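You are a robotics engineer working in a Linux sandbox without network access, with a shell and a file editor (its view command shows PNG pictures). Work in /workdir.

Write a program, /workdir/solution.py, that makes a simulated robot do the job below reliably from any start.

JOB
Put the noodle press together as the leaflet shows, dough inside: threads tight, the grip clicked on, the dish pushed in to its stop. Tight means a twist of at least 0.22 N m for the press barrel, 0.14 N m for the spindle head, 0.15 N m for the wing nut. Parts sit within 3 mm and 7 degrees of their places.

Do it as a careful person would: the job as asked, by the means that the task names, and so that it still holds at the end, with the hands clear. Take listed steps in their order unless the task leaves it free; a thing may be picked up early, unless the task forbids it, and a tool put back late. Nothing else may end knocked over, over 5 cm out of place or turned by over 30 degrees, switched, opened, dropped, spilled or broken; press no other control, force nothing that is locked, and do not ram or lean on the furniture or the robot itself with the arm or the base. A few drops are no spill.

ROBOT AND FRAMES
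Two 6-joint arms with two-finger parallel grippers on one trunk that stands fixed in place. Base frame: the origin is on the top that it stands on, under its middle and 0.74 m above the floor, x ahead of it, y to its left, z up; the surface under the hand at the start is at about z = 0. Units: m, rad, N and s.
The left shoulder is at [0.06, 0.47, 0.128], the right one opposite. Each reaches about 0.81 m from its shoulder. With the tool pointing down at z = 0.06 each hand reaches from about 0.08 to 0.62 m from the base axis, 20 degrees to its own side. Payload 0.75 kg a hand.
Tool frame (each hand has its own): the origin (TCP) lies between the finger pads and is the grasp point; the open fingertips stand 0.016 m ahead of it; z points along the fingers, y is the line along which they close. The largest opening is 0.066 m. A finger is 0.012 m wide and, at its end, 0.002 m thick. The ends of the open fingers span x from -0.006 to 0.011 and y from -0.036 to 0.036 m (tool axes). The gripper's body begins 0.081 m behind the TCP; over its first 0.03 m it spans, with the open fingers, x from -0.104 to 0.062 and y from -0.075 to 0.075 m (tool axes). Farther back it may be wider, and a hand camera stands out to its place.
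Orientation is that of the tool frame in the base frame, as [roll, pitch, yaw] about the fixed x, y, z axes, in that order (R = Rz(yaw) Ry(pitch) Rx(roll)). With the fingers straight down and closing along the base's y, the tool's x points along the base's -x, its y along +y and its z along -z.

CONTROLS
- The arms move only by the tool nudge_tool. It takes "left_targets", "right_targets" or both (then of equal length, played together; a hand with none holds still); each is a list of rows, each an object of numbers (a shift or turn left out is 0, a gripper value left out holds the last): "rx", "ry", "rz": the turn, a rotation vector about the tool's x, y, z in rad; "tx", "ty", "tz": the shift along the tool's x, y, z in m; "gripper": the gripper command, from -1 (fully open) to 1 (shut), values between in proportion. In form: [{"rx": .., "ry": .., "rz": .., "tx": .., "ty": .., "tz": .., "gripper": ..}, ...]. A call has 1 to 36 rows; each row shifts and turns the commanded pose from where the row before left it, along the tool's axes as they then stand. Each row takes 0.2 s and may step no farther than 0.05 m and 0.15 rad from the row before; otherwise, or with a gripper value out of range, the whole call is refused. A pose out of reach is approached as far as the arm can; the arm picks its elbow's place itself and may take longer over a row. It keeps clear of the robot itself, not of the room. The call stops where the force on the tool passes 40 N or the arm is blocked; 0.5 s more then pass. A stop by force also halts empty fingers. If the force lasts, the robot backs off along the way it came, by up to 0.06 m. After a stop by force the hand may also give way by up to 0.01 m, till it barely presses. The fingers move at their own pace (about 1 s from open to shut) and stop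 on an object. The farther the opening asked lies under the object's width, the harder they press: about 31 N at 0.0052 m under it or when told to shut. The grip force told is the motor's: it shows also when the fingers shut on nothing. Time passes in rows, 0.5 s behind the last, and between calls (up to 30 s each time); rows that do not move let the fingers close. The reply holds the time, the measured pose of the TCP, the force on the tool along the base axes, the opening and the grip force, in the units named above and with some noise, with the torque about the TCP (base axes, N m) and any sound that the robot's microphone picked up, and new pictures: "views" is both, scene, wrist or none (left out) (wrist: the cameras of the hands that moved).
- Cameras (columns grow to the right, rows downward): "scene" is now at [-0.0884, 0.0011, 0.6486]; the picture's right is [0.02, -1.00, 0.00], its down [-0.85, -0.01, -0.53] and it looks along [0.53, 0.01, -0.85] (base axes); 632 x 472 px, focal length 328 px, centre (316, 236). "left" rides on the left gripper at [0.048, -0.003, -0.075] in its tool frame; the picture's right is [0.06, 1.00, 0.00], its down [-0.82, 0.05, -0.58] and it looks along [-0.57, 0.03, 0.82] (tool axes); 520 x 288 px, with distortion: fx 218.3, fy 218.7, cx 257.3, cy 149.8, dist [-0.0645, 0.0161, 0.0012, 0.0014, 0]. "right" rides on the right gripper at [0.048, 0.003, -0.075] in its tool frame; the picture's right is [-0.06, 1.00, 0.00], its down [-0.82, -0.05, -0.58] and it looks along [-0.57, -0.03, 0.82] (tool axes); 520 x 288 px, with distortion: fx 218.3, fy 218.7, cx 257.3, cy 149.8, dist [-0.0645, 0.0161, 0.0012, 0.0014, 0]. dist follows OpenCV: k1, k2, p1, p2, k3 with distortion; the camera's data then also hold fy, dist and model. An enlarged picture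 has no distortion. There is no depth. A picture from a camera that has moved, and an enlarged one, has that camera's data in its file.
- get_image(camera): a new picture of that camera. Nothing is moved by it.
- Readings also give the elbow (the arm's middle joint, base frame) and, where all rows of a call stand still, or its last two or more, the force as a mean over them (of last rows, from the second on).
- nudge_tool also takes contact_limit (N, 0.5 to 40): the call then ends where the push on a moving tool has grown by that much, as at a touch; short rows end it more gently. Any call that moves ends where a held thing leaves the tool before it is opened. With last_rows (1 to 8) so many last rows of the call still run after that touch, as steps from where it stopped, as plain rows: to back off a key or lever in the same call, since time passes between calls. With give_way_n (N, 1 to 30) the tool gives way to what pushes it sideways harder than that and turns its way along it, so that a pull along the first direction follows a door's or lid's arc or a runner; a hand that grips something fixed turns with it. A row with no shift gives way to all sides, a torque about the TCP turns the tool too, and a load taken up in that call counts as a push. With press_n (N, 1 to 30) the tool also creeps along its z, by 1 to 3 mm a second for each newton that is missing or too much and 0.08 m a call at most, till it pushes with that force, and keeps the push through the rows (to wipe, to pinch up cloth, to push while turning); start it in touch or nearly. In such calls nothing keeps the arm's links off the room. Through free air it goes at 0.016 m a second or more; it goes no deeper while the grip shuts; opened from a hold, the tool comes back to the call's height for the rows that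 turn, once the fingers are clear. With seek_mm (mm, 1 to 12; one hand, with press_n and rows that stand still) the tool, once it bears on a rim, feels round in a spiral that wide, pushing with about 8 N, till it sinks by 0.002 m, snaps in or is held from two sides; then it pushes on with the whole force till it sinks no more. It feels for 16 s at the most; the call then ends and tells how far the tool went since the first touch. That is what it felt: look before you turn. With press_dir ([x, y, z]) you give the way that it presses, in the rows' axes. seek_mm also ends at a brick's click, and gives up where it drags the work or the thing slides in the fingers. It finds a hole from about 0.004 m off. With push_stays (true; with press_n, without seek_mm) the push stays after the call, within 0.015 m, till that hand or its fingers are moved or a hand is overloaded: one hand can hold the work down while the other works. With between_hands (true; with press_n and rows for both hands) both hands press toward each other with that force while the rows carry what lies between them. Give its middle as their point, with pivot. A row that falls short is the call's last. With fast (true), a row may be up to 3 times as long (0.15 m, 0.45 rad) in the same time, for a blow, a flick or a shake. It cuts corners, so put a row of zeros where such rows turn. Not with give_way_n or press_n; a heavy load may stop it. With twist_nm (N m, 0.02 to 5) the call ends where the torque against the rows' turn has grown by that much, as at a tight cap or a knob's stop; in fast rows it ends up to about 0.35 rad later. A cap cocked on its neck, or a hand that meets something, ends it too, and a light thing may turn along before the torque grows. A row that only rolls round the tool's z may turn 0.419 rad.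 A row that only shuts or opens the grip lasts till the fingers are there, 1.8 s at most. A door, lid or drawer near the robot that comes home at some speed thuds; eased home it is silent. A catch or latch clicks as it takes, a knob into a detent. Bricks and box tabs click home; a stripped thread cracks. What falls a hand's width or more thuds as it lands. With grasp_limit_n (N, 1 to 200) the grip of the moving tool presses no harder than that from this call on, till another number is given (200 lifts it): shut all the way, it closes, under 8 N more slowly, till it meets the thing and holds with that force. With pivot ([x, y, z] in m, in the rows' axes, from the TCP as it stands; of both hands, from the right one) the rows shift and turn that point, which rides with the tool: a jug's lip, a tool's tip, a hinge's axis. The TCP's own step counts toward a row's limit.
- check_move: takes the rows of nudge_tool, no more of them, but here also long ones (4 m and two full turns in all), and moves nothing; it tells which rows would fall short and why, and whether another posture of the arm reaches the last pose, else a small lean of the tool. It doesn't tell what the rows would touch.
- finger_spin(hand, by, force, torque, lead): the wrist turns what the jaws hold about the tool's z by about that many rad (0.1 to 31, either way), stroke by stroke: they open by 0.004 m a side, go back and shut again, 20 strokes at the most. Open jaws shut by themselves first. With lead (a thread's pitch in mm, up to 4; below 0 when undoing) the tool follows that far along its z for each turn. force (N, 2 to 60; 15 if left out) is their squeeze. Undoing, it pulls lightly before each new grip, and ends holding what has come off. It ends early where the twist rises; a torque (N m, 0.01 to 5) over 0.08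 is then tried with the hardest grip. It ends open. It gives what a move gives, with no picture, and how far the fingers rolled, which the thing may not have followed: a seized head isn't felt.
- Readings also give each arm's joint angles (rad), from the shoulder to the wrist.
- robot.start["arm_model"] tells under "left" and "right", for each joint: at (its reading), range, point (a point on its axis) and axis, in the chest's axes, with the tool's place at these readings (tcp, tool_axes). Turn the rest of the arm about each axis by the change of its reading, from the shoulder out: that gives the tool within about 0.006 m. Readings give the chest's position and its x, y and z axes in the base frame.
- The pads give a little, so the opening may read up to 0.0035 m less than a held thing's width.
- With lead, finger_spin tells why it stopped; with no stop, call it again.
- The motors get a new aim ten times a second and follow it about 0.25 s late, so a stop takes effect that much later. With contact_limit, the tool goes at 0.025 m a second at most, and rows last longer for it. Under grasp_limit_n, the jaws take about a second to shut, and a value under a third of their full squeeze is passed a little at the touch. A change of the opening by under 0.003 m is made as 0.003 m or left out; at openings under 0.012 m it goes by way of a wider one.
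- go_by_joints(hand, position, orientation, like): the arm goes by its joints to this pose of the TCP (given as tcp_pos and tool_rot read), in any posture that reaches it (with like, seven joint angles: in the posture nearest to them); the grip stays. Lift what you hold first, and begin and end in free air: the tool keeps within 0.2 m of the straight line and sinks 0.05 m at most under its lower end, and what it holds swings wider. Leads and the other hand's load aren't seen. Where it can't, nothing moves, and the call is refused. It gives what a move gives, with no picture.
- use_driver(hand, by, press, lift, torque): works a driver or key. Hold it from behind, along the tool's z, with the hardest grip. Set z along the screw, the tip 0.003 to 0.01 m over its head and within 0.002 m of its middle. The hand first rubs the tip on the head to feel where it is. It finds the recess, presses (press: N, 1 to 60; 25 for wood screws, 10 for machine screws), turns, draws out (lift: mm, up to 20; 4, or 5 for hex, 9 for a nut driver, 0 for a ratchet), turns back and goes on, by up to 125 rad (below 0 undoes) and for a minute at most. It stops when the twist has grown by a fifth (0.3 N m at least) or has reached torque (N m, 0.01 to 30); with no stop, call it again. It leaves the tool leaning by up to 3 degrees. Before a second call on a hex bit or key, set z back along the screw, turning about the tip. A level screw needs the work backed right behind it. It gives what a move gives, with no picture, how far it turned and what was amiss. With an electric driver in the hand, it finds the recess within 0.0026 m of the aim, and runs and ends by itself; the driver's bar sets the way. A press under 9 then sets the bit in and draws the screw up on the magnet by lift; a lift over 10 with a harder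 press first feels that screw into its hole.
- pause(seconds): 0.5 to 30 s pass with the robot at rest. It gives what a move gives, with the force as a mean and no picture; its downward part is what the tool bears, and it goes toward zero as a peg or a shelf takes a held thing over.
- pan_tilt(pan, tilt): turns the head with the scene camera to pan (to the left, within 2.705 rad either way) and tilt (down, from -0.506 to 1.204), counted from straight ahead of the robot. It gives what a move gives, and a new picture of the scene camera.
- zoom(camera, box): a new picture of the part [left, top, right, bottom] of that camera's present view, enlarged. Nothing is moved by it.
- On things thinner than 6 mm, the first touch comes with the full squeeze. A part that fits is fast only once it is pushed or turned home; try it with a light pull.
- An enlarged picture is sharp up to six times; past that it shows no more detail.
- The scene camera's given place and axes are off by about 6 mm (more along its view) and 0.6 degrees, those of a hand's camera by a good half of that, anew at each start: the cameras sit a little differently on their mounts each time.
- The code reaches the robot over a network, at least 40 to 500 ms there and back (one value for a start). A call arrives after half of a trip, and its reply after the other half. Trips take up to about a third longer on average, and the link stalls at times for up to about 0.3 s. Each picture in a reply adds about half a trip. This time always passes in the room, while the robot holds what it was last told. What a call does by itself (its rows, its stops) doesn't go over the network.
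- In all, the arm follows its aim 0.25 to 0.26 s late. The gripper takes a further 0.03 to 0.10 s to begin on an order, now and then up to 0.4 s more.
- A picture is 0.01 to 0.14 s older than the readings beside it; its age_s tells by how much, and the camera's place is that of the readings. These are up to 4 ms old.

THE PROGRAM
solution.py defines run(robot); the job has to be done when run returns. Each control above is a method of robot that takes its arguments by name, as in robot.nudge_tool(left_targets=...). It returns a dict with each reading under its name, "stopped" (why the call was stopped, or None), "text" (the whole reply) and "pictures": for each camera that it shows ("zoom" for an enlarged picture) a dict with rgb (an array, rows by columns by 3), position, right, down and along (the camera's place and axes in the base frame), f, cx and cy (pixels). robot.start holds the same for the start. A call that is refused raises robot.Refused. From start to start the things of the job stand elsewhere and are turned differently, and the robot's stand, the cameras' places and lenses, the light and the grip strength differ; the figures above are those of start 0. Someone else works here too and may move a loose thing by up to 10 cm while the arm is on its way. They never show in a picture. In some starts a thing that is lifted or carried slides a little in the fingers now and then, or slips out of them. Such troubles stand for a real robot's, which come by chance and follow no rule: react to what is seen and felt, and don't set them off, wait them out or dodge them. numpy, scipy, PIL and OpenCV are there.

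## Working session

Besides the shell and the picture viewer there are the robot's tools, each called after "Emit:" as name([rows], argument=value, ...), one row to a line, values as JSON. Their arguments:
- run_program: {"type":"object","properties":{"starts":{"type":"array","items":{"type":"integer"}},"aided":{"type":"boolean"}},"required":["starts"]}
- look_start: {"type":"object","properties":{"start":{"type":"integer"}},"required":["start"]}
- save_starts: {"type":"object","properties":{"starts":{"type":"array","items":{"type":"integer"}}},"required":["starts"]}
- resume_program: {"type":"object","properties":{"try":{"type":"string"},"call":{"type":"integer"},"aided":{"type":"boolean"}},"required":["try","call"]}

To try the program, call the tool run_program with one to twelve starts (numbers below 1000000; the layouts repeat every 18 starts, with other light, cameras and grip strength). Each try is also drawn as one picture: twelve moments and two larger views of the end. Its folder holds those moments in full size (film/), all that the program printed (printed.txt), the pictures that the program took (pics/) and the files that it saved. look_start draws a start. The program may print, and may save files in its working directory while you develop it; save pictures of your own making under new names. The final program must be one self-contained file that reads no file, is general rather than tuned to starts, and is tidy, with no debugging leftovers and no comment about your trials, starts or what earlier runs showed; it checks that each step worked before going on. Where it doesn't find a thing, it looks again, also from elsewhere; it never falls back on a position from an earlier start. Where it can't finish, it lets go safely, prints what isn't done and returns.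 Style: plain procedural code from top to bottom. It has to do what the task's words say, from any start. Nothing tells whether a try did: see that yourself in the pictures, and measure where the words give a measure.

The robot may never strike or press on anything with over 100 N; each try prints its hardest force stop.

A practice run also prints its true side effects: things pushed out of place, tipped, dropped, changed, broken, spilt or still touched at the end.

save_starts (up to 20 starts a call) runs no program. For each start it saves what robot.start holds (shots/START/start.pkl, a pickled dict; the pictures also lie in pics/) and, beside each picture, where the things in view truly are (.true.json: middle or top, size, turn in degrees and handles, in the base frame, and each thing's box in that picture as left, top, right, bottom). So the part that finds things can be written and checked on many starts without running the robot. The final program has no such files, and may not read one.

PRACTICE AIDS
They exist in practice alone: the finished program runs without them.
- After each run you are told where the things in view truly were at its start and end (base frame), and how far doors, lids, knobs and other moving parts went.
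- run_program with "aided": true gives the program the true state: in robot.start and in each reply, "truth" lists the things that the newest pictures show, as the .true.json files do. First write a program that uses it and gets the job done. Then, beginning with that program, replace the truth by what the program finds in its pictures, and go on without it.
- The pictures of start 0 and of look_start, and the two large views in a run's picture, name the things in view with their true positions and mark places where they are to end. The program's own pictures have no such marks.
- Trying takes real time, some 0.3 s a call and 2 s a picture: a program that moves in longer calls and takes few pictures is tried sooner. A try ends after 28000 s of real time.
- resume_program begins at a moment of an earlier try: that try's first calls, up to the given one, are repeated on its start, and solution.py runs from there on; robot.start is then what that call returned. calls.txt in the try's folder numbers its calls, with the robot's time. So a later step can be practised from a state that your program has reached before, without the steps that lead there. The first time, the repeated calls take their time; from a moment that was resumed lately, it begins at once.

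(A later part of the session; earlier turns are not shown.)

```bash
cd /workdir; ls; wc -l src/*; echo; tail -n 30 /tmp/d0.txt | cut -c1-200; echo; tail -n 40 /tmp/fuzz0.txt | cut -c1-200; ps aux | grep python | head
```

```text
data
dev
old
pics
runs
shots
solution.py
src
start0
    85 src/a_head.py
   115 src/b_shape.py
    44 src/c_arm.py
   184 src/d_fit.py
   250 src/e_belief.py
   202 src/f_find.py
   238 src/g_move.py
   359 src/h_hold.py
   613 src/i_steps.py
   164 src/j_run.py
  2254 total

0 stand:R+15(0.3)>(275,-37 +0 gap58) die:L-15(0.2) barrel:L-15(0.2) [R 0.29] dough:L-15(0.8) head:L+70(1.1) [R 0.34] crank:R+0(0.1) nut:R+70(1.8) [R 0.34] grip:R+110(2.1) dish:R-15(1.7) | 45s ['the di
1 grip:R-90(0.1)>(25,-21 LYING) stand:R-15(0.3)>(260,-25 +0 gap21) die:L+0(0.0) barrel:L-70(1.0) [R 0.27] dough:L+15(0.8) head:L-15(0.2) [R 0.32] crank:L-15(0.3) nut:R-90(2.9) [R 0.30] grip:R+55(0.9) 
2 stand:L-15(0.3)>(290,38 +0 gap28) die:L-15(0.2) barrel:L+70(1.6) [L 0.30] dough:L+0(0.4) head:L+0(0.0) [L 0.28] crank:L+0(0.3) nut:R-90(1.2) [L 0.28] grip:L+70(1.3) dish:R-15(1.2) | 31s ['the die 14
3 stand:R+0(0.0)>(245,-25 +0 gap20) die:L+30(0.5) barrel:L+0(0.1) [R 0.25] dough:L+15(0.8) head:L+45(0.9) [R 0.30] crank:R+0(0.1)>(49,-50) crank:R+0(0.1) nut:R+90(1.1) [R 0.35] grip:R-70(1.8) dish:R-1
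4 stand:R+0(0.0)>(260,-62 +0 gap16) die:R+15(0.2) barrel:L-70(1.0) [R 0.27] dough:L+30(1.1) head:L-90(1.2) [R 0.27] crank:R+30(0.9) nut:R-70(2.9) [R 0.36] grip:R-70(1.4) dish:R-15(1.4) | 44s ['the die
5 stand:R+15(0.3)>(230,-12 +0 gap17) die:L+30(0.7) barrel:L+70(1.1) [L 0.27] dough:L+0(0.6) head:L-70(0.9) [L 0.27] crank:R+110(0.1)>(53,-50 LYING) crank:R-55(1.9)>(53,-49) crank:R+0(0.2) nut:R-70(2.7
6 stand:L+0(0.3)>(320,63 +0 gap47) die:L+0(0.3) barrel:L+0(0.0) [L 0.31] dough:L+0(0.4) head:L+70(1.0) [L 0.27] crank:R-55(3.4)>(36,-19) crank:R+30(0.8) nut:R+90(3.5) [L 0.34] grip:R+90(3.2) dish:R-15
7 stand:L-15(0.3)>(200,0 -20 gap27) die:L+0(0.0) barrel:L-90(1.3) [R 0.30] dough:L+0(0.4) head:L+0(0.0) [L 0.28] crank:R+0(0.3) nut:R+90(1.2) [R 0.28] grip:R+90(1.7) dish:R-15(1.4) | 47s ['the die 29s
8 stand:L+0(0.0)>(200,88 +0 gap21) die:L+0(0.0) barrel:L-45(1.2) [L 0.27] dough:L+0(0.4) head:L+70(1.0) [L 0.26] crank:R+30(1.3) nut:R-70(1.0) [L 0.50] grip:R-70(0.9) dish:R-15(2.0) | 31s ['the die 13
9 crank:R+0(0.8)>(35,-26) stand:R-15(0.3)>(260,-37 +0 gap72) die:L+0(0.4) barrel:L+15(0.2) [R 0.26] dough:L+15(0.8) head:L+55(0.9) [R 0.31] crank:R+0(0.0) nut:R-70(1.2) [R 0.37] grip:R-70(0.9) dish:R+
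10 nut:R-90(0.1)>(41,-27 LYING) stand:L+22(0.5)>(260,-25 +0 gap15) die:L+0(0.1) barrel:L+15(0.2) [R 0.30] dough:L+15(0.8) head:L+70(0.9) [R 0.25] crank:R+0(0.0)>(12,-22) crank:R+0(0.2) nut:R-50(1.0) [
11 stand:L+15(0.3)>(215,50 +0 gap26) die:L+30(0.7) barrel:L-70(1.6) [L 0.25] dough:L+0(0.6) head:L+70(1.3) [L 0.25] crank:R-15(0.5) nut:R+90(1.8) [L 0.44] grip:R-55(1.2) dish:R-15(1.4) | 30s ['the die
12 crank:R+0(0.0)>(21,-22) stand:R+0(0.0)>(230,-12 +0 gap23) die:L+15(0.7) barrel:L+45(0.9) [R 0.30] dough:L+0(0.6) head:L+0(0.0) [L 0.30] crank:R+0(0.2) nut:R-70(3.0) [R 0.30] grip:R+90(2.6) dish:R-1
13 die:L+0(0.0)>(12,18) stand:L+0(0.0)>(290,38 +0 gap28) die:L+0(0.0) barrel:L+0(0.0) [L 0.32] dough:L+0(0.4) head:L-55(0.9) [L 0.27] crank:L-15(2.7) nut:R-70(1.1) [L 0.28] grip:R+50(0.9) dish:R-15(1.
14 stand:R-15(0.3)>(320,-62 +0 gap23) die:L-15(0.8) barrel:L-90(1.1) [R 0.26] dough:L+30(1.0) head:L+55(0.9) [R 0.25] crank:R+0(0.1) nut:R+90(1.1) [R 0.34] grip:R-90(1.1) dish:R-15(1.4) | 52s ['the di
15 die:L+0(0.1)>(12,14) stand:R-22(0.5)>(305,50 +0 gap66) die:L+0(0.0) barrel:L-70(1.0) [L 0.27] dough:L+0(0.5) head:L+70(0.9) [L 0.31] crank:R+90(0.0)>(45,-16 LYING) crank:R+45(0.8)>(40,-19) crank:R+
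16 die:L+0(0.0) barrel:L-90(1.2) [L 0.33] dough:L+40(1.1) head:L+0(0.0) [L 0.26] crank:R+0(0.2)>(12,7) crank:L-15(0.4) nut:R+90(3.0) [L 0.20] grip:L+55(0.9) dish:R-15(1.6) | 66s ['the die 51s']
17 nut:L+90(0.1)>(19,17 LYING) stand:L+0(0.0)>(215,13 +0 gap23) die:L+0(0.3) barrel:L+70(1.1) [L 0.31] dough:L+0(0.4) head:L+0(0.0) [R 0.27] crank:R+15(0.4) nut:L-55(1.1) [R 0.11] grip:R+45(0.8) dish:

103 L13 ok | 53s
104 L14 ok | 51s
105 L15 ok | 58s
106 L16 ok | 29s
107 L17 ok | 32s
108 L0 ok | 39s
109 L1 ok | 43s
110 L2 ok | 44s
111 L3 ok | 54s
112 L4 ok | 45s
113 L5 ok | 33s
114 L6 ok | 66s
115 L7 {barrel@39,35 lying} {head@43,26} {crank@35,-55} stand:L-15(0.3)>(200,0 -20 gap27) die:L+0(0.0) barrel:L-55(1.6) [L 0.29] dough:L+0(0.4) {head@38,14 lying} head:L+50(0.9) [L 0.29] {crank@34,-55
116 L8 ok | 26s
117 L9 ok | 49s
118 L10 ok | 57s
119 L11 ok | 31s
120 L12 ok | 34s
121 L13 ok | 45s
122 L14 ok | 48s
123 L15 ok | 77s
124 L16 ok | 44s
125 L17 ok | 36s
126 L0 ok | 33s
127 L1 ok | 51s
128 L2 ok | 38s
129 L3 ok | 43s
130 L4 ok | 37s
131 L5 ok | 32s
132 L6 ok | 50s
133 L7 ok | 34s
134 L8 ok | 31s
135 L9 ok | 41s
136 L10 ok | 52s
137 L11 ok | 28s
138 L12 ok | 31s
139 L13 ok | 42s
140 L14 ok | 39s
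141 L15 ok | 70s
142 L16 ok | 30s
agent     8869  0.0  0.1   5260  4232 ?        S    18:17   0:00 sh -c python dev/dry.py "range(0,18)" > /tmp/d0.txt 2>&1; python dev/fuzz.py 100 160 > /tmp/fuzz0.txt 2>&1
agent     9092  0.0  0.0   4320  2644 ?        S    19:03   0:00 grep python
```

```bash
cd /workdir; cat src/a_head.py src/b_shape.py src/c_arm.py
```

```text
"""Assembles the noodle press with two arms, guided by 3D models fitted to the pictures."""
import functools

import cv2
import numpy as np
from scipy.spatial import ConvexHull
from scipy.spatial.transform import Rotation

cv2.setNumThreads(1)
MM = 0.001
DEG = np.pi / 180
UP = np.array([0.0, 0.0, 1.0])
RANDOM = np.random.default_rng(0)


# ---------------------------------------------------------------- poses

def turn(vector):
    return cv2.Rodrigues(np.asarray(vector, float))[0]


def turn_of(matrix):
    return Rotation.from_matrix(matrix[:3, :3]).as_rotvec()


def pose(matrix=np.eye(3), place=(0, 0, 0)):
    out = np.zeros((4, 4))
    out[:3, :3], out[:3, 3], out[3, 3] = matrix[:3, :3], place, 1
    return out


def shift(x=0.0, y=0.0, z=0.0):
    return pose(place=(x, y, z))


def about_x(angle):
    return pose(turn([angle, 0, 0]))


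def about_y(angle):
    return pose(turn([0, angle, 0]))


def about_z(angle):
    return pose(turn([0, 0, angle]))


def nudged(twist):
    """The pose for a small shift and turn, given as six numbers."""
    return pose(turn(twist[3:]), twist[:3])


def inverse(frame):
    return pose(frame[:3, :3].T, -frame[:3, :3].T @ frame[:3, 3])


def carry(frame, points):
    return np.asarray(points, float) @ frame[:3, :3].T + frame[:3, 3]


def unit(vector):
    return vector / (np.linalg.norm(vector, axis=-1, keepdims=True) + 1e-12)


def angle_between(a, b):
    return float(np.arccos(np.clip(unit(a) @ unit(b), -1, 1)))


def aligning(a, b):
    """The smallest turn that takes direction a to direction b."""
    return pose(turn(unit(np.cross(a, b)) * angle_between(a, b)))


def yaw_of(frame):
    return float(np.arctan2(frame[1, 0], frame[0, 0]))


def wrap(angle, period=2 * np.pi):
    return (angle + period / 2) % period - period / 2


def gap(a, b):
    """Distance and angle between two poses."""
    return float(np.linalg.norm(a[:3, 3] - b[:3, 3])), float(np.linalg.norm(turn_of(inverse(a) @ b)))


# ---------------------------------------------------------------- shapes, in mm

def circle(radius, z, x=0.0, y=0.0):
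    angles = np.linspace(0, 2 * np.pi, 40 if radius > 14 else 20, endpoint=False)
    radius = radius * (1.002 if radius > 14 else 1.008)
    return np.c_[x + radius * np.cos(angles), y + radius * np.sin(angles), np.full(len(angles), z)]


def lathe(*profile, x=0.0):
    return np.vstack([circle(radius, z, x) for radius, z in profile])


def box(x0, x1, y0, y1, z0, z1):
    return np.array([(x, y, z) for x in (x0, x1) for y in (y0, y1) for z in (z0, z1)], float)


def rounded(corners, z):
    """Outline round four corners (x, y, radius), counterclockwise from the +x +y one."""
    return np.array([(x + r * np.cos(a), y + r * np.sin(a), z) for k, (x, y, r) in enumerate(corners)
                     for a in (k + np.linspace(0, 1, 6)) * np.pi / 2])


def oblong(half_x, half_y, radius, z):
    x, y = half_x - radius, half_y - radius
    return rounded([(x, y, radius), (-x, y, radius), (-x, -y, radius), (x, -y, radius)], z)


def square(half, z):
    return np.array([(half, half, z), (-half, half, z), (-half, -half, z), (half, -half, z)])


def model(solids, marks=()):
    """Edges and convex hulls of (material, points) solids; marks are (outline, facing) on flat faces."""
    edges, hulls = [], []
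    for index, (material, points) in enumerate(solids):
        points = points * MM
        hull = ConvexHull(points)
        normals = hull.equations[:, :3]
        for face, neighbours in enumerate(hull.neighbors):
            for corner, other in enumerate(neighbours):
                bend = normals[face] @ normals[other]
                if other > face and bend < 0.9999:
                    a, b = np.delete(hull.simplices[face], corner)
                    edges.append([*points[a], *points[b], *normals[face], *normals[other], bend < 0.6, index])
        middle = (points.min(0) + points.max(0)) / 2
        hulls.append({"planes": np.unique(hull.equations.round(6), axis=0), "middle": middle, "points": points,
                      "radius": np.linalg.norm(points - middle, axis=1).max(), "material": material})
    for points, facing in marks:
        for a, b in zip(points * MM, np.roll(points, 1, 0) * MM):
            edges.append([*a, *b, 0, 0, facing, 0, 0, facing, True, -1])
    points = np.vstack([hull["points"] for hull in hulls])
    middle = (points.min(0) + points.max(0)) / 2
    return {"edges": np.array(edges), "hulls": hulls, "points": points, "middle": middle,
            "radius": np.linalg.norm(points - middle, axis=1).max()}


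def finger_section(x0, x1, y0, y1, z, side):
    return np.array([(x, side * y, z) for x in (x0, x1) for y in (y0, y1)])


def finger(side):
    """A finger with its pad at y = 0; only the outline of its tip is used for fitting."""
    tip, neck = finger_section(-2.2, 7.5, 0.1, 1.3, 16, side), finger_section(-10.7, 14.2, 2.1, 14.2, -15, side)
    root = finger_section(-24, 25, 4, 28, -50, side)
    shape = model([("black", np.vstack([tip, neck])), ("black", np.vstack([neck, root]))])
    shape["edges"] = shape["edges"][shape["edges"][:, [2, 5]].max(1) > 0]
    return shape


CRANK_PLAN = [(60, 1.2, 8), (-6, 5.8, 5.8), (-6, -5.8, 5.8), (60, -1.2, 8)]
WING = [(6.9, 1.9), (13.2, 4.2), (19.9, 14.1), (18.9, 21), (11, 20.9), (5.3, 11.9)]
SHAPES = {
    "stand": model([("teal", box(-55.8, 100.4, -65.6, 65.6, 0, 8.5)), ("teal", box(-32, 32, -49.9, 49.9, 35.7, 44.7)),
                    ("teal", box(-32, 32, 40.2, 49.9, 8.5, 35.7)), ("teal", box(-32, 32, -49.9, -40.2, 8.5, 35.7)),
                    ("teal", box(-45.4, -39.4, -39.7, 39.7, 8.5, 18.1)), ("grey", lathe((24.5, 44.7), (24.5, 56)))],
                   [(circle(20.1, 56), 1)]),
    "beige": model([("beige", np.vstack([oblong(115, 140, 6, z) for z in (0, 8)]))]),
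    "blue": model([("blue", np.vstack([oblong(115, 140, 6, z) for z in (0, 8)])),
                   ("wood", box(-87.5, -52.5, 45.9, 54, 8, 16)), ("wood", box(-87.5, -52.5, 80.9, 88.8, 8, 16))]),
    "leaflet": model([("grey", np.array([(x + back, y, z) for x, z in ((0, 4), (150, 264)) for y in (-210, 210)
                                         for back in (0, 1)]))]),
    "dish": model([("grey", np.vstack([oblong(60.9, 29.5, 7.7, 0), oblong(65.2, 34.2, 12, 5.7),
                                       oblong(68.2, 37.2, 15, 20)]))], [(oblong(65.4, 34.4, 12.2, 20), 1)]),
    "head": model([("brass", lathe((28.9, 6.1), (28.9, 22.4), (26.2, 24.3))), ("red", lathe((20.5, 0), (20.5, 5.2))),
                   ("brass", lathe((11, 24.3), (11, 29.5))), ("grey", lathe((5.7, 29.5), (5.7, 51.2))),
                   ("grey", lathe((11, 51.2), (11, 54.4))), ("grey", lathe((5, 54.4), (5, 66.5))),
                   ("grey", lathe((2.95, 66.5), (2.95, 80.6), (2, 82)))], [(circle(26.3, 6.1), -1)]),
    "dough": model([("grey", lathe((18.7, 0), (20.3, 2.1), (20.3, 35.9), (18.7, 38)))]),
    "barrel": model([("grey", lathe((28.9, 0), (28.9, 21.4))), ("grey", lathe((25.1, 21.4), (25.1, 74), (24.7, 75)))],
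                    [(circle(21.5, 75), 1), (circle(26.4, 0), -1)]),
    "die": model([("brass", lathe((24.1, 3.7), (24.1, 10))), ("brass", lathe((19, 0), (19, 3.7)))]),
    "crank": model([("teal", np.vstack([rounded(CRANK_PLAN, z) for z in (0, 14.6)])),
                    ("grey", lathe((3.8, 14.6), (3.8, 32.5), (2.8, 34), x=57.2))],
                   [(square(4.4, 14.6), 1), (square(4.4, 0), -1)]),
    "grip": model([("wood", lathe((10.5, 0), (10.5, 21))),
                   ("wood", lathe((10.5, 21), (11.9, 26.1), (10.9, 31.1), (6.5, 34)))], [(circle(5.3, 0), -1)]),
    "nut": model([("brass", lathe((8.4, 0), (8.4, 13)))]
                 + [("brass", np.array([(side * x, y, z) for x, z in WING for y in (-1.6, 1.6)])) for side in (1, -1)],
                 [(circle(3.2, 13), 1), (circle(4.2, 0), -1)]),
}
SQUARE = model([("grey", box(-4, 4, -4, 4, 54.4, 66.6))])
FINGERS = {side: finger(side) for side in (1, -1)}
HAND_SOLIDS = [box(-22, 22, -77, 77, -100, -75), box(20, 64, -13, 13, -95, -68), box(-42, 15, -21, 21, -135, -100),
               box(-42, 28, -35, 35, -225, -135),
               np.array([(x, y, z) for x, z in ((-110, -96), (-120, -119), (-77, -139), (-42, -135), (-42, -105))
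                         for y in (-23, 23)])]
HAND_SHAPE = model([("black", solid) for solid in HAND_SOLIDS])
FOREARM_SHAPE = model([("black", box(-28, 28, -28, 28, 0, 300))])


@functools.cache
def squashed_dough(width):
    """The dough as fingers at this opening (mm) flatten it along its y."""
    return model([("grey", SHAPES["dough"]["points"] / MM * [1, np.clip((width + 0.6) / 40.6, 0.7, 1), 1])])

# ---------------------------------------------------------------- the arms' geometry

SIDE = {"left": 1, "right": -1}
DOWN = about_y(np.pi)
UPPER_ARM, CRANKED, FOREARM, HAND = 0.3059, 0.1974, 0.3, 0.2
JOINT_RANGE = np.array([[-3.05, 3.05], [-1.81, 1.22], [0.03, 3.1], [-3.05, 3.05], [-1.83, 2.19], [-3.05, 3.05]])


def shoulder(hand):
    return np.array([0.06, 0.47 * SIDE[hand], 0.128])


def links_of(hand, joints):
    """The frames of the six joints, each turning about its z, and of the tool."""
    way, flat = -SIDE[hand], about_x(-np.pi / 2)
    waist = shift(*shoulder(hand)) @ about_z(way * joints[0])
    upper = waist @ about_y(joints[1] + CRANKED)
    elbow = upper @ shift(z=UPPER_ARM) @ about_y(joints[2] - CRANKED)
    forearm = elbow @ shift(z=FOREARM) @ about_z(way * joints[3])
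    wrist = forearm @ about_y(joints[4])
    spin = wrist @ about_z(way * joints[5])
    flip = DOWN if way < 0 else np.eye(4)
    return [waist @ flip, upper @ flat, elbow @ flat, forearm @ flip, wrist @ flat, spin @ flip, spin @ shift(z=HAND)]


def forward(hand, joints):
    return links_of(hand, joints)[-1]


def backward(hand, tool):
    """Joint angles for a tool pose, with the wrist bent down; None where it is too far."""
    way = -SIDE[hand]
    x, y, z = tool[:3, 3] - HAND * tool[:3, 2] - shoulder(hand)
    span = np.sqrt(x * x + y * y + z * z)
    if not 0.05 < span < UPPER_ARM + FOREARM:
        return None
    inner = np.arccos((UPPER_ARM ** 2 + span ** 2 - FOREARM ** 2) / (2 * UPPER_ARM * span))
    elbow = np.arccos((span ** 2 - UPPER_ARM ** 2 - FOREARM ** 2) / (2 * UPPER_ARM * FOREARM))
    heading, lift = np.arctan2(y, x), np.arctan2(np.hypot(x, y), z) - inner
    m = (about_z(heading) @ about_y(lift + elbow))[:3, :3].T @ tool[:3, :3]
    return np.array([way * heading, lift - CRANKED, elbow + CRANKED, way * np.arctan2(m[1, 2], m[0, 2]),
                     np.arccos(np.clip(m[2, 2], -1, 1)), way * np.arctan2(m[2, 1], -m[2, 0])])
```

```bash
cd /workdir; cat src/d_fit.py src/e_belief.py
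```

```text
# ---------------------------------------------------------------- fitting models to pictures

def make_view(picture):
    axes = np.c_[picture["right"], picture["down"], picture["along"]]
    frame = pose(Rotation.from_matrix(axes).as_matrix(), picture["position"])
    tones = cv2.GaussianBlur(np.sqrt(picture["rgb"].astype(np.float32) + 6), (0, 0), 0.8)
    tones = np.dstack([tones.mean(2), tones[..., 0] - tones[..., 1], tones[..., 2] - tones[..., 1]])
    return {"pose": frame, "f": picture["f"], "centre": np.array([picture["cx"], picture["cy"]]) - 0.5,
            "rgb": picture["rgb"], "tones": tones, "size": np.array(tones.shape[1::-1]), "responses": {}}


def project(view, points):
    local = carry(inverse(view["pose"]), points)
    return view["centre"] + view["f"] * local[..., :2] / np.maximum(local[..., 2:], 1e-3)


def on_plane(view, pixels, z):
    pixels = np.asarray(pixels, float)
    rays = np.concatenate([(pixels - view["centre"]) / view["f"], np.ones_like(pixels[..., :1])], -1)
    rays = rays @ view["pose"][:3, :3].T
    return view["pose"][:3, 3] + rays * (z - view["pose"][2, 3]) / np.minimum(rays[..., 2:], -1e-3)


def middle_of(body):
    return carry(body["pose"], body["model"]["middle"])


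def hidden(eye, points, body, own=None):
    """Which points the body hides from the eye; own tells the hull that each point lies on."""
    back = inverse(body["pose"])
    eye, points = carry(back, eye), carry(back, points)
    rays = points - eye
    lengths = np.linalg.norm(rays, axis=1)
    out = np.zeros(len(points), bool)

    def passing(ball):
        reach = np.clip(rays @ (ball["middle"] - eye) / lengths ** 2, 0, 1)
        return np.linalg.norm(eye + rays * reach[:, None] - ball["middle"], axis=1) < ball["radius"]

    if not passing(body["model"]).any():
        return out
    for index, hull in enumerate(body["model"]["hulls"]):
        near = np.flatnonzero(passing(hull) & ~out & (own != index))
        if len(near):
            normals, offsets = hull["planes"][:, :3], hull["planes"][:, 3] + body.get("skin", 0.15 * MM)
            rate = rays[near] @ normals.T
            cross = -(normals @ eye + offsets) / np.where(np.abs(rate) < 1e-12, 1e-12, rate)
            enter = np.where(rate < 0, cross, 0).max(1)
            leave = np.where(rate >= 0, cross, 1).min(1)
            out[near] = enter < np.minimum(leave, 1)
    return out


def outline(view, body, others=(), spacing=5.0):
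    """Points on the body's visible edges, with their pixels and the edges' normals in the picture."""
    edges = body["model"]["edges"]
    eye = carry(inverse(body["pose"]), view["pose"][:3, 3])
    sight = eye - edges[:, :3]
    first, second = (sight * edges[:, 6:9]).sum(1) > 0, (sight * edges[:, 9:12]).sum(1) > 0
    edges = edges[(first != second) | (first & (edges[:, 12] > 0))]
    start, run = edges[:, :3], edges[:, 3:6] - edges[:, :3]
    sight = start + run / 2 - eye
    lengths = view["f"] * np.linalg.norm(np.cross(run, sight), axis=1) / (sight ** 2).sum(1)
    ends = np.cumsum(np.minimum(lengths, 2000))
    along = np.arange(spacing / 2, ends[-1:].sum(), spacing)
    index = np.searchsorted(ends, along)
    share = 1 - (ends[index] - along) / np.minimum(lengths[index], 2000)
    points = carry(body["pose"], start[index] + run[index] * share[:, None])
    pixels = project(view, points)
    keep = np.flatnonzero(((pixels > 3) & (pixels < view["size"] - 4)).all(1))
    keep = keep[~hidden(view["pose"][:3, 3], points[keep], body, edges[index[keep], 13])]
    for other in others:
        if other is not body and len(keep):
            keep = keep[~hidden(view["pose"][:3, 3], points[keep], other)]
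    points, pixels, index = points[keep], pixels[keep], index[keep]
    tangents = unit(project(view, points + 1e-4 * unit(run[index]) @ body["pose"][:3, :3].T) - pixels)
    return points, pixels, tangents[:, ::-1] * [1, -1]


def edges_across(view, pixels, normals, reach):
    """The strongest few edges on each normal: their offsets in pixels and strengths from 0 to 1."""
    steps = np.arange(-reach - 4, reach + 5, dtype=np.float32)
    lines = pixels[:, None] + steps[None, :, None] * normals[:, None]
    tangents = (normals[:, ::-1] * [1, -1])[:, None]
    profile = sum(cv2.remap(view["tones"], (lines + side * tangents).astype(np.float32), None, cv2.INTER_LINEAR,
                            borderMode=cv2.BORDER_REPLICATE) for side in (-2, 0, 2)) / 3
    slope = np.linalg.norm(profile[:, 2:] - profile[:, :-2], axis=2)
    left, mid, right = slope[:, 2:-4], slope[:, 3:-3], slope[:, 4:-2]
    sharp = mid - 0.7 * np.minimum(slope[:, :-6], slope[:, 6:])
    strength = np.where((mid >= left) & (mid > right), sharp ** 2 / (sharp ** 2 + 0.35 ** 2), 0)
    offsets = steps[4:-4] + (left - right) / np.minimum(2 * (left - 2 * mid + right), -1e-6)
    best = np.argsort(-strength, axis=1)[:, :4]
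    return np.take_along_axis(offsets, best, 1), np.take_along_axis(strength, best, 1)


def agreement(view, body, others=()):
    """The share of the body's visible edges that the picture shows, and their length in pixels."""
    _, pixels, normals = outline(view, body, others, 4.0)
    if len(pixels) < 6:
        return 0.0, 0.0
    offsets, strengths = edges_across(view, pixels, normals, 3)
    return float((strengths * np.exp(-0.5 * (offsets / 1.2) ** 2)).max(1).mean()), len(pixels) * 4.0


def displaced(bodies, twists):
    """Copies of the bodies, each shifted and turned about its middle by its six numbers (base axes)."""
    return [{**body, "pose": shift(*middle_of(body)) @ nudged(twist) @ shift(*-middle_of(body)) @ body["pose"]}
            for body, twist in zip(bodies, twists.reshape(-1, 6))]


def edge_points(view, bodies, others, spacing):
    """The bodies' edge pixels, their normals, and how the pixels move with the bodies' twists."""
    pixels, normals, motions = [], [], []
    for index, body in enumerate(bodies):
        points, where, across = outline(view, body, [*bodies, *others], spacing)
        local = carry(inverse(view["pose"]), points)
        slopes = view["pose"][:3, :2].T - (local[:, :2] / local[:, 2:])[..., None] * view["pose"][:3, 2]
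        slopes = slopes * view["f"] / local[:, 2, None, None]
        motion = np.zeros((len(points), 2, 6 * len(bodies)))
        motion[..., 6 * index:6 * index + 6] = np.dstack([slopes, np.cross((points - middle_of(body))[:, None], slopes)])
        pixels.append(where), normals.append(across), motions.append(motion)
    return np.vstack(pixels), np.vstack(normals), np.vstack(motions)


def responses(view, cell):
    """For eight directions, how well an edge of that direction suits each cell of the picture."""
    if cell not in view["responses"]:
        tones = cv2.resize(view["tones"], None, fx=1 / cell, fy=1 / cell, interpolation=cv2.INTER_AREA)
        dx, dy = cv2.Sobel(tones, -1, 1, 0) / 4, cv2.Sobel(tones, -1, 0, 1) / 4
        xx, xy, yy = (dx * dx).sum(2), (dx * dy).sum(2), (dy * dy).sum(2)
        maps = [np.maximum((xx - yy) * np.cos(a) + 2 * xy * np.sin(a), 0) ** 2 / (xx + yy + 1e-6) / (xx + yy + 0.25)
                for a in np.arange(8) * np.pi / 4]
        maps = np.array([cv2.GaussianBlur(cv2.dilate(m.astype(np.float32), np.ones((3, 3))), (0, 0), 0.9) for m in maps])
        view["responses"][cell] = np.pad(maps - 0.5 * maps.mean(0), ((0, 0), (1, 1), (1, 1)))
    return view["responses"][cell]


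def guesses(view, bodies, prior, others=(), count=2400):
    """Twists drawn from the prior that lay the bodies' edges best on the picture's: (score, twists), best first."""
    pixels, normals, motions = edge_points(view, bodies, others, 6.0)
    keep = RANDOM.permutation(len(pixels))[:140]
    root = np.linalg.cholesky(prior)
    pixels, normals, modes = pixels[keep], normals[keep], motions[keep] @ root
    sway = np.sqrt((modes ** 2).sum() / max(2 * len(keep), 1))
    if sway < 2.5:
        return [(0.0, np.zeros(len(prior)))]
    cell = 1 if sway < 7 else 2 if sway < 25 else 3
    maps = responses(view, cell)
    directions = np.round(np.arctan2(normals[:, 1], normals[:, 0]) / np.pi * 8).astype(int) % 8
    draws = np.vstack([np.zeros(len(prior)), 1.2 * RANDOM.standard_normal((count, len(prior)))])
    for scatter in (0.3, 0.15, 0):
        moved = (modes.reshape(-1, len(prior)) @ draws.T).reshape(len(pixels), 2, -1)
        cells = ((pixels[..., None] + moved + 0.5) / cell + 1).astype(int)
        scores = maps[directions[:, None], cells[:, 1].clip(0, maps.shape[1] - 1),
                      cells[:, 0].clip(0, maps.shape[2] - 1)].mean(0)
        best = []
        for index in np.argsort(-scores)[:60]:
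            if len(best) < 4 and all(np.abs(moved[..., index] - moved[..., k]).mean() > 2 * cell for k in best):
                best.append(index)
        if scatter:
            around = np.repeat(draws[best], count // 8, 0)
            draws = np.vstack([draws[best], around + scatter * RANDOM.standard_normal(around.shape)])
    return [(float(scores[index]), root @ draws[index]) for index in best]


def fit(view, bodies, prior, twists, others=(), reaches=(8, 5, 3)):
    """From a guess on, finds the twists that lay the bodies' edges on the picture's, and their covariance."""
    root = np.linalg.cholesky(prior)
    moved, system = np.linalg.solve(root, twists), np.eye(len(prior))
    for reach in reaches:
        pixels, normals, motions = edge_points(view, displaced(bodies, root @ moved), others, 5.0)
        if len(pixels) < 6:
            break
        rows, step = (normals[..., None] * motions).sum(1) @ root, np.zeros(len(prior))
        offsets, strengths = edges_across(view, pixels, normals, reach)
        for width in np.geomspace(0.6 * reach, max(0.2 * reach, 0.7), 6):
            weights = strengths * np.exp(-0.5 * ((offsets - (rows @ step)[:, None]) / width) ** 2)
            total = weights.sum(1) + 1e-9
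            trust = total / (total + 0.3) / (width ** 2 + 1.5)
            system = (rows.T * trust) @ rows + np.eye(len(prior))
            step = np.linalg.solve(system, rows.T @ (trust * (weights * offsets).sum(1) / total) - moved)
        moved = moved + step
    return root @ moved, root @ np.linalg.solve(system, root.T)


# ---------------------------------------------------------------- what the robot believes
# One Kalman filter holds the errors of the three cameras and two arms, and the poses of all things.
# An arm's errors: joint offsets (6), base shift (3), a slack that changes with posture (6), camera mount (6).

SLOTS = {"scene": slice(0, 6), "left": slice(6, 27), "right": slice(27, 48),
         **{name: slice(48 + 6 * k, 54 + 6 * k) for k, name in enumerate(SHAPES)}}
SIZE = 48 + 6 * len(SHAPES)
errors, cov = np.zeros(SIZE), np.zeros((SIZE, SIZE))
link, arms, lenses, things = {}, {"left": {}, "right": {}}, {}, {}


class Setback(Exception):
    """A step did not go as planned; the robot looks again and starts it anew."""


def spread(shifts, turns):
    return np.r_[np.broadcast_to(shifts, 3) * MM, np.broadcast_to(turns, 3) * DEG]


def tool_of(reply, hand):
    return pose(Rotation.from_euler("xyz", reply[hand + "_tool_rot"]).as_matrix(), reply[hand + "_tcp_pos"])


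def note_posture(hand, tool):
    joints = backward(hand, tool)
    joints = arms[hand]["joints"] if joints is None else joints
    change = np.linalg.norm(joints - arms[hand]["joints"])
    arms[hand]["joints"] = joints
    if change > 0.002:
        keep, slack = np.exp(-0.02 - change), np.arange(SIZE)[SLOTS[hand]][9:15]
        errors[slack] *= keep
        cov[slack] *= keep
        cov[:, slack] *= keep
        cov[slack, slack] += (1 - keep ** 2) * spread(0.9, 0.25) ** 2


def call(control, **arguments):
    """Uses a control of the robot and takes note of the readings."""
    try:
        reply = getattr(link["robot"], control)(**arguments)
    except link["robot"].Refused as refusal:
        raise Setback(f"{control} was refused: {refusal}") from None
    for hand in SIDE:
        if hand + "_tcp_pos" in reply:
            note_posture(hand, tool_of(reply, hand))
            arms[hand]["width"] = reply[hand + "_width"]
    return reply


def begin(robot):
    link.update(robot=robot, reserved=np.zeros((0, 2)), turned=0.0, clicked=False, variety=0.05)
    for camera, picture in robot.start["pictures"].items():
        view = make_view(picture)
        lenses[camera] = {key: view[key] for key in ("pose", "f", "centre", "size")}
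    for hand in SIDE:
        tool = tool_of(robot.start, hand)
        arms[hand].update(joints=backward(hand, tool), aim=backward(hand, tool), width=robot.start[hand + "_width"],
                          mount=inverse(tool) @ lenses[hand]["pose"])
    arm = np.r_[np.array([1, 0.5, 0.6, 2.8, 2.8, 2.8]) * DEG, np.array([9, 6, 3]) * MM,
                spread(0.9, 0.25), spread([2.5, 2, 4], 0.4)]
    cov[:48, :48] = np.diag(np.r_[spread([5, 5, 8], 0.6), arm, arm] ** 2)


def twist_slopes(frame):
    """Turns a twist in the frame's axes into one about the base's origin."""
    axes = frame[:3, :3]
    return np.block([[axes, np.cross(frame[:3, 3], axes.T).T], [np.zeros((3, 3)), axes]])


def frame_of(name):
    """The true pose of a tool or a thing, and the twist that each error adds to it."""
    if name in SIDE:
        own, slopes = errors[SLOTS[name]], np.zeros((6, SIZE))
        links = [shift(*own[6:9]) @ frame for frame in links_of(name, arms[name]["joints"] + own[:6])]
        tool = links[6] @ nudged(own[9:15])
        axes = [np.r_[np.cross(frame[:3, 3], frame[:3, 2]), frame[:3, 2]] for frame in links[:6]]
        slopes[:, SLOTS[name]] = np.c_[np.transpose(axes), np.eye(6, 3), twist_slopes(tool), np.zeros((6, 6))]
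        return tool, slopes
    parent, slopes = frame_of(things[name]["on"]) if things[name]["on"] else (np.eye(4), np.zeros((6, SIZE)))
    frame = parent @ things[name]["local"]
    slopes[:, SLOTS[name]] = twist_slopes(pose(parent, carry(frame, SHAPES[name]["middle"])))
    return frame, slopes


def pose_of(name):
    if name in SIDE:
        return frame_of(name)[0]
    on, local = things[name]["on"], things[name]["local"]
    return pose_of(on) @ local if on else local.copy()


def camera_of(camera):
    if camera in SIDE:
        tool, slopes = frame_of(camera)
        frame = tool @ arms[camera]["mount"]
    else:
        frame, slopes = lenses[camera]["pose"], np.zeros((6, SIZE))
    mount = slice(SLOTS[camera].stop - 6, SLOTS[camera].stop)
    frame = frame @ nudged(errors[mount])
    slopes[:, mount] = twist_slopes(frame)
    return frame, slopes


def believe(name, frame, on, shifts, turns):
    """Takes the thing to be at this pose, riding on a hand, another thing or None, within mm and degrees."""
    things[name] = {"on": on, "local": inverse(pose_of(on)) @ frame if on else frame}
    cov[SLOTS[name]], cov[:, SLOTS[name]] = 0, 0
    doubt(name, shifts, turns)


def doubt(name, shifts, turns):
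    cov[SLOTS[name], SLOTS[name]] += np.diag(spread(shifts, turns) ** 2)


def supposing(poses, question, *arguments):
    """The answer to the question if the things had these poses; a pose of None takes the thing away."""
    present = dict(things)
    for name, frame in poses.items():
        things[name] = {"on": None, "local": frame}
        if frame is None:
            del things[name]
    try:
        return question(*arguments)
    finally:
        things.clear()
        things.update(present)


def body_of(name):
    (frame, slopes), shape, on = frame_of(name), SHAPES[name], things[name]["on"]
    if name == "dough" and on in SIDE:
        x, y = things[name]["local"][1, :2]
        frame, shape = frame @ about_z(np.arctan2(-x, y)), squashed_dough(round(arms[on]["width"] / MM, 1))
    return {"name": name, "model": shape, "pose": frame, "slopes": slopes}


def fingers_of(hand):
    tool, slopes = frame_of(hand)
    return [{"name": "finger", "model": FINGERS[side], "pose": tool @ shift(y=side * arms[hand]["width"] / 2),
             "slopes": slopes} for side in FINGERS]


def carrier_of(name):
    """The hand that carries the thing, or None."""
    on = things[name]["on"]
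    return carrier_of(on) if on in things else on


def snapshot(camera, points=None):
    """A picture enlarged to the points, or of the whole view."""
    lens = {**lenses[camera], "pose": camera_of(camera)[0]}
    middle, share = lens["size"] / 2, 1.0
    if points is not None:
        pixels = project(lens, points).clip(0, lens["size"])
        middle = (pixels.min(0) + pixels.max(0)) / 2
        share = np.clip(((np.ptp(pixels, axis=0) + 12) / lens["size"]).max(), 1 / 3.2 if camera in SIDE else 1 / 6, 1)
    half = lens["size"] * share / 2
    middle = middle.clip(half, lens["size"] - half)
    window = [int(round(value)) for value in (*(middle - half), *(middle + half))]
    view = make_view(call("zoom", camera=camera, box=window)["pictures"]["zoom"])
    lenses[camera]["pose"] = view["pose"]
    return {**view, "camera": camera, "pose": camera_of(camera)[0]}


def limbs_of(hand):
    """Rough bodies for a hand and its forearm."""
    forearm = links_of(hand, arms[hand]["joints"])[3] @ (DOWN if hand == "right" else np.eye(4))
    return [{"name": "limb", "model": HAND_SHAPE, "pose": pose_of(hand)},
            {"name": "limb", "model": FOREARM_SHAPE, "pose": forearm}, *fingers_of(hand)]


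def occluders(view):
    robot = fingers_of(view["camera"]) if view["camera"] in SIDE else limbs_of("left") + limbs_of("right")
    return [body_of(name) for name in things] + robot


def expectation(view, bodies):
    """How the bodies' twists before the camera follow the errors, and the covariance of those twists."""
    eye, own = camera_of(view["camera"])
    slopes, noise = [], np.zeros((6 * len(bodies),) * 2)
    for k, body in enumerate(bodies):
        middle, radius = middle_of(body), body["model"]["radius"]
        slopes.append(twist_slopes(shift(*-middle)) @ (body["slopes"] - own))
        ray = middle - eye[:3, 3]
        blur = (0.3 if body["name"] == "finger" else 0.12) * MM + 0.2 * np.linalg.norm(ray) / view["f"]
        noise[6 * k:6 * k + 3, 6 * k:6 * k + 3] = blur ** 2 * (np.eye(3) + np.outer(ray, ray) / (1.5 * radius) ** 2)
        noise[6 * k + 3:6 * k + 6, 6 * k + 3:6 * k + 6] = (blur / radius) ** 2 * np.eye(3)
    slopes = np.vstack(slopes)
    return slopes, slopes @ cov @ slopes.T + noise


def learn(slopes, prior, twists, posterior):
    gain = np.linalg.solve(prior, slopes @ cov).T
    change = gain @ twists
    cov[:] -= gain @ (prior - posterior) @ gain.T
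    cov[:] = (cov + cov.T) / 2
    errors[:48] += change[:48]
    for name, thing in things.items():
        thing["local"] = displaced([{"model": SHAPES[name], "pose": thing["local"]}], change[SLOTS[name]])[0]["pose"]


def observe(view, bodies):
    """Fits the bodies to the picture and learns from those that it shows; returns their agreements by name."""
    view["pose"] = camera_of(view["camera"])[0]
    others = occluders(view)
    bodies = [body for body in bodies if len(outline(view, body, [other for other in others
                                                                   if other["name"] != body["name"]], 8.0)[0]) > 7]
    if not bodies:
        return {}
    others = [other for other in others if all(other["name"] != body["name"] for body in bodies)]
    slopes, prior = expectation(view, bodies)
    results = []
    for _, guess in guesses(view, bodies, prior, others)[:3]:
        twists, posterior = fit(view, bodies, prior, guess, others)
        moved = displaced(bodies, twists)
        shares, lengths = np.transpose([agreement(view, body, [*moved, *others]) for body in moved])
        merit = shares @ lengths / max(lengths.sum(), 1) - 0.001 * twists @ np.linalg.solve(prior, twists)
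        results.append((merit, shares, twists, posterior))
        if merit > 0.72:
            break
    _, shares, twists, posterior = max(results, key=lambda result: result[0])
    shown = shares > 0.45
    if not shown.any():
        return {}
    if not shown.all():
        bodies, rows = [body for body, good in zip(bodies, shown) if good], np.repeat(shown, 6)
        slopes, prior = slopes[rows], prior[np.ix_(rows, rows)]
        twists, posterior = fit(view, bodies, prior, twists[rows], others, (5, 3))
    learn(slopes, prior, twists, posterior)
    return {body["name"]: share for body, share in zip(bodies, shares[shown])}


def look(camera, points=None):
    """Takes a picture and learns from all that it shows; returns the agreements of the things seen."""
    view, seen = snapshot(camera, points), {}
    if camera in SIDE:
        observe(view, fingers_of(camera))
    for name in things:
        if things[name]["on"] is None:
            doubt(name, [0.1, 0.1, 0], [0, 0, 0.05])
    for carrier in (*SIDE, None):
        seen |= observe(view, [body_of(name) for name in things if carrier_of(name) == carrier and name != "leaflet"])
    return seen


def points_of(name, margin=0.0):
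    points = carry(pose_of(name), SHAPES[name]["points"])
    return points + margin * unit(points - points.mean(0))
```

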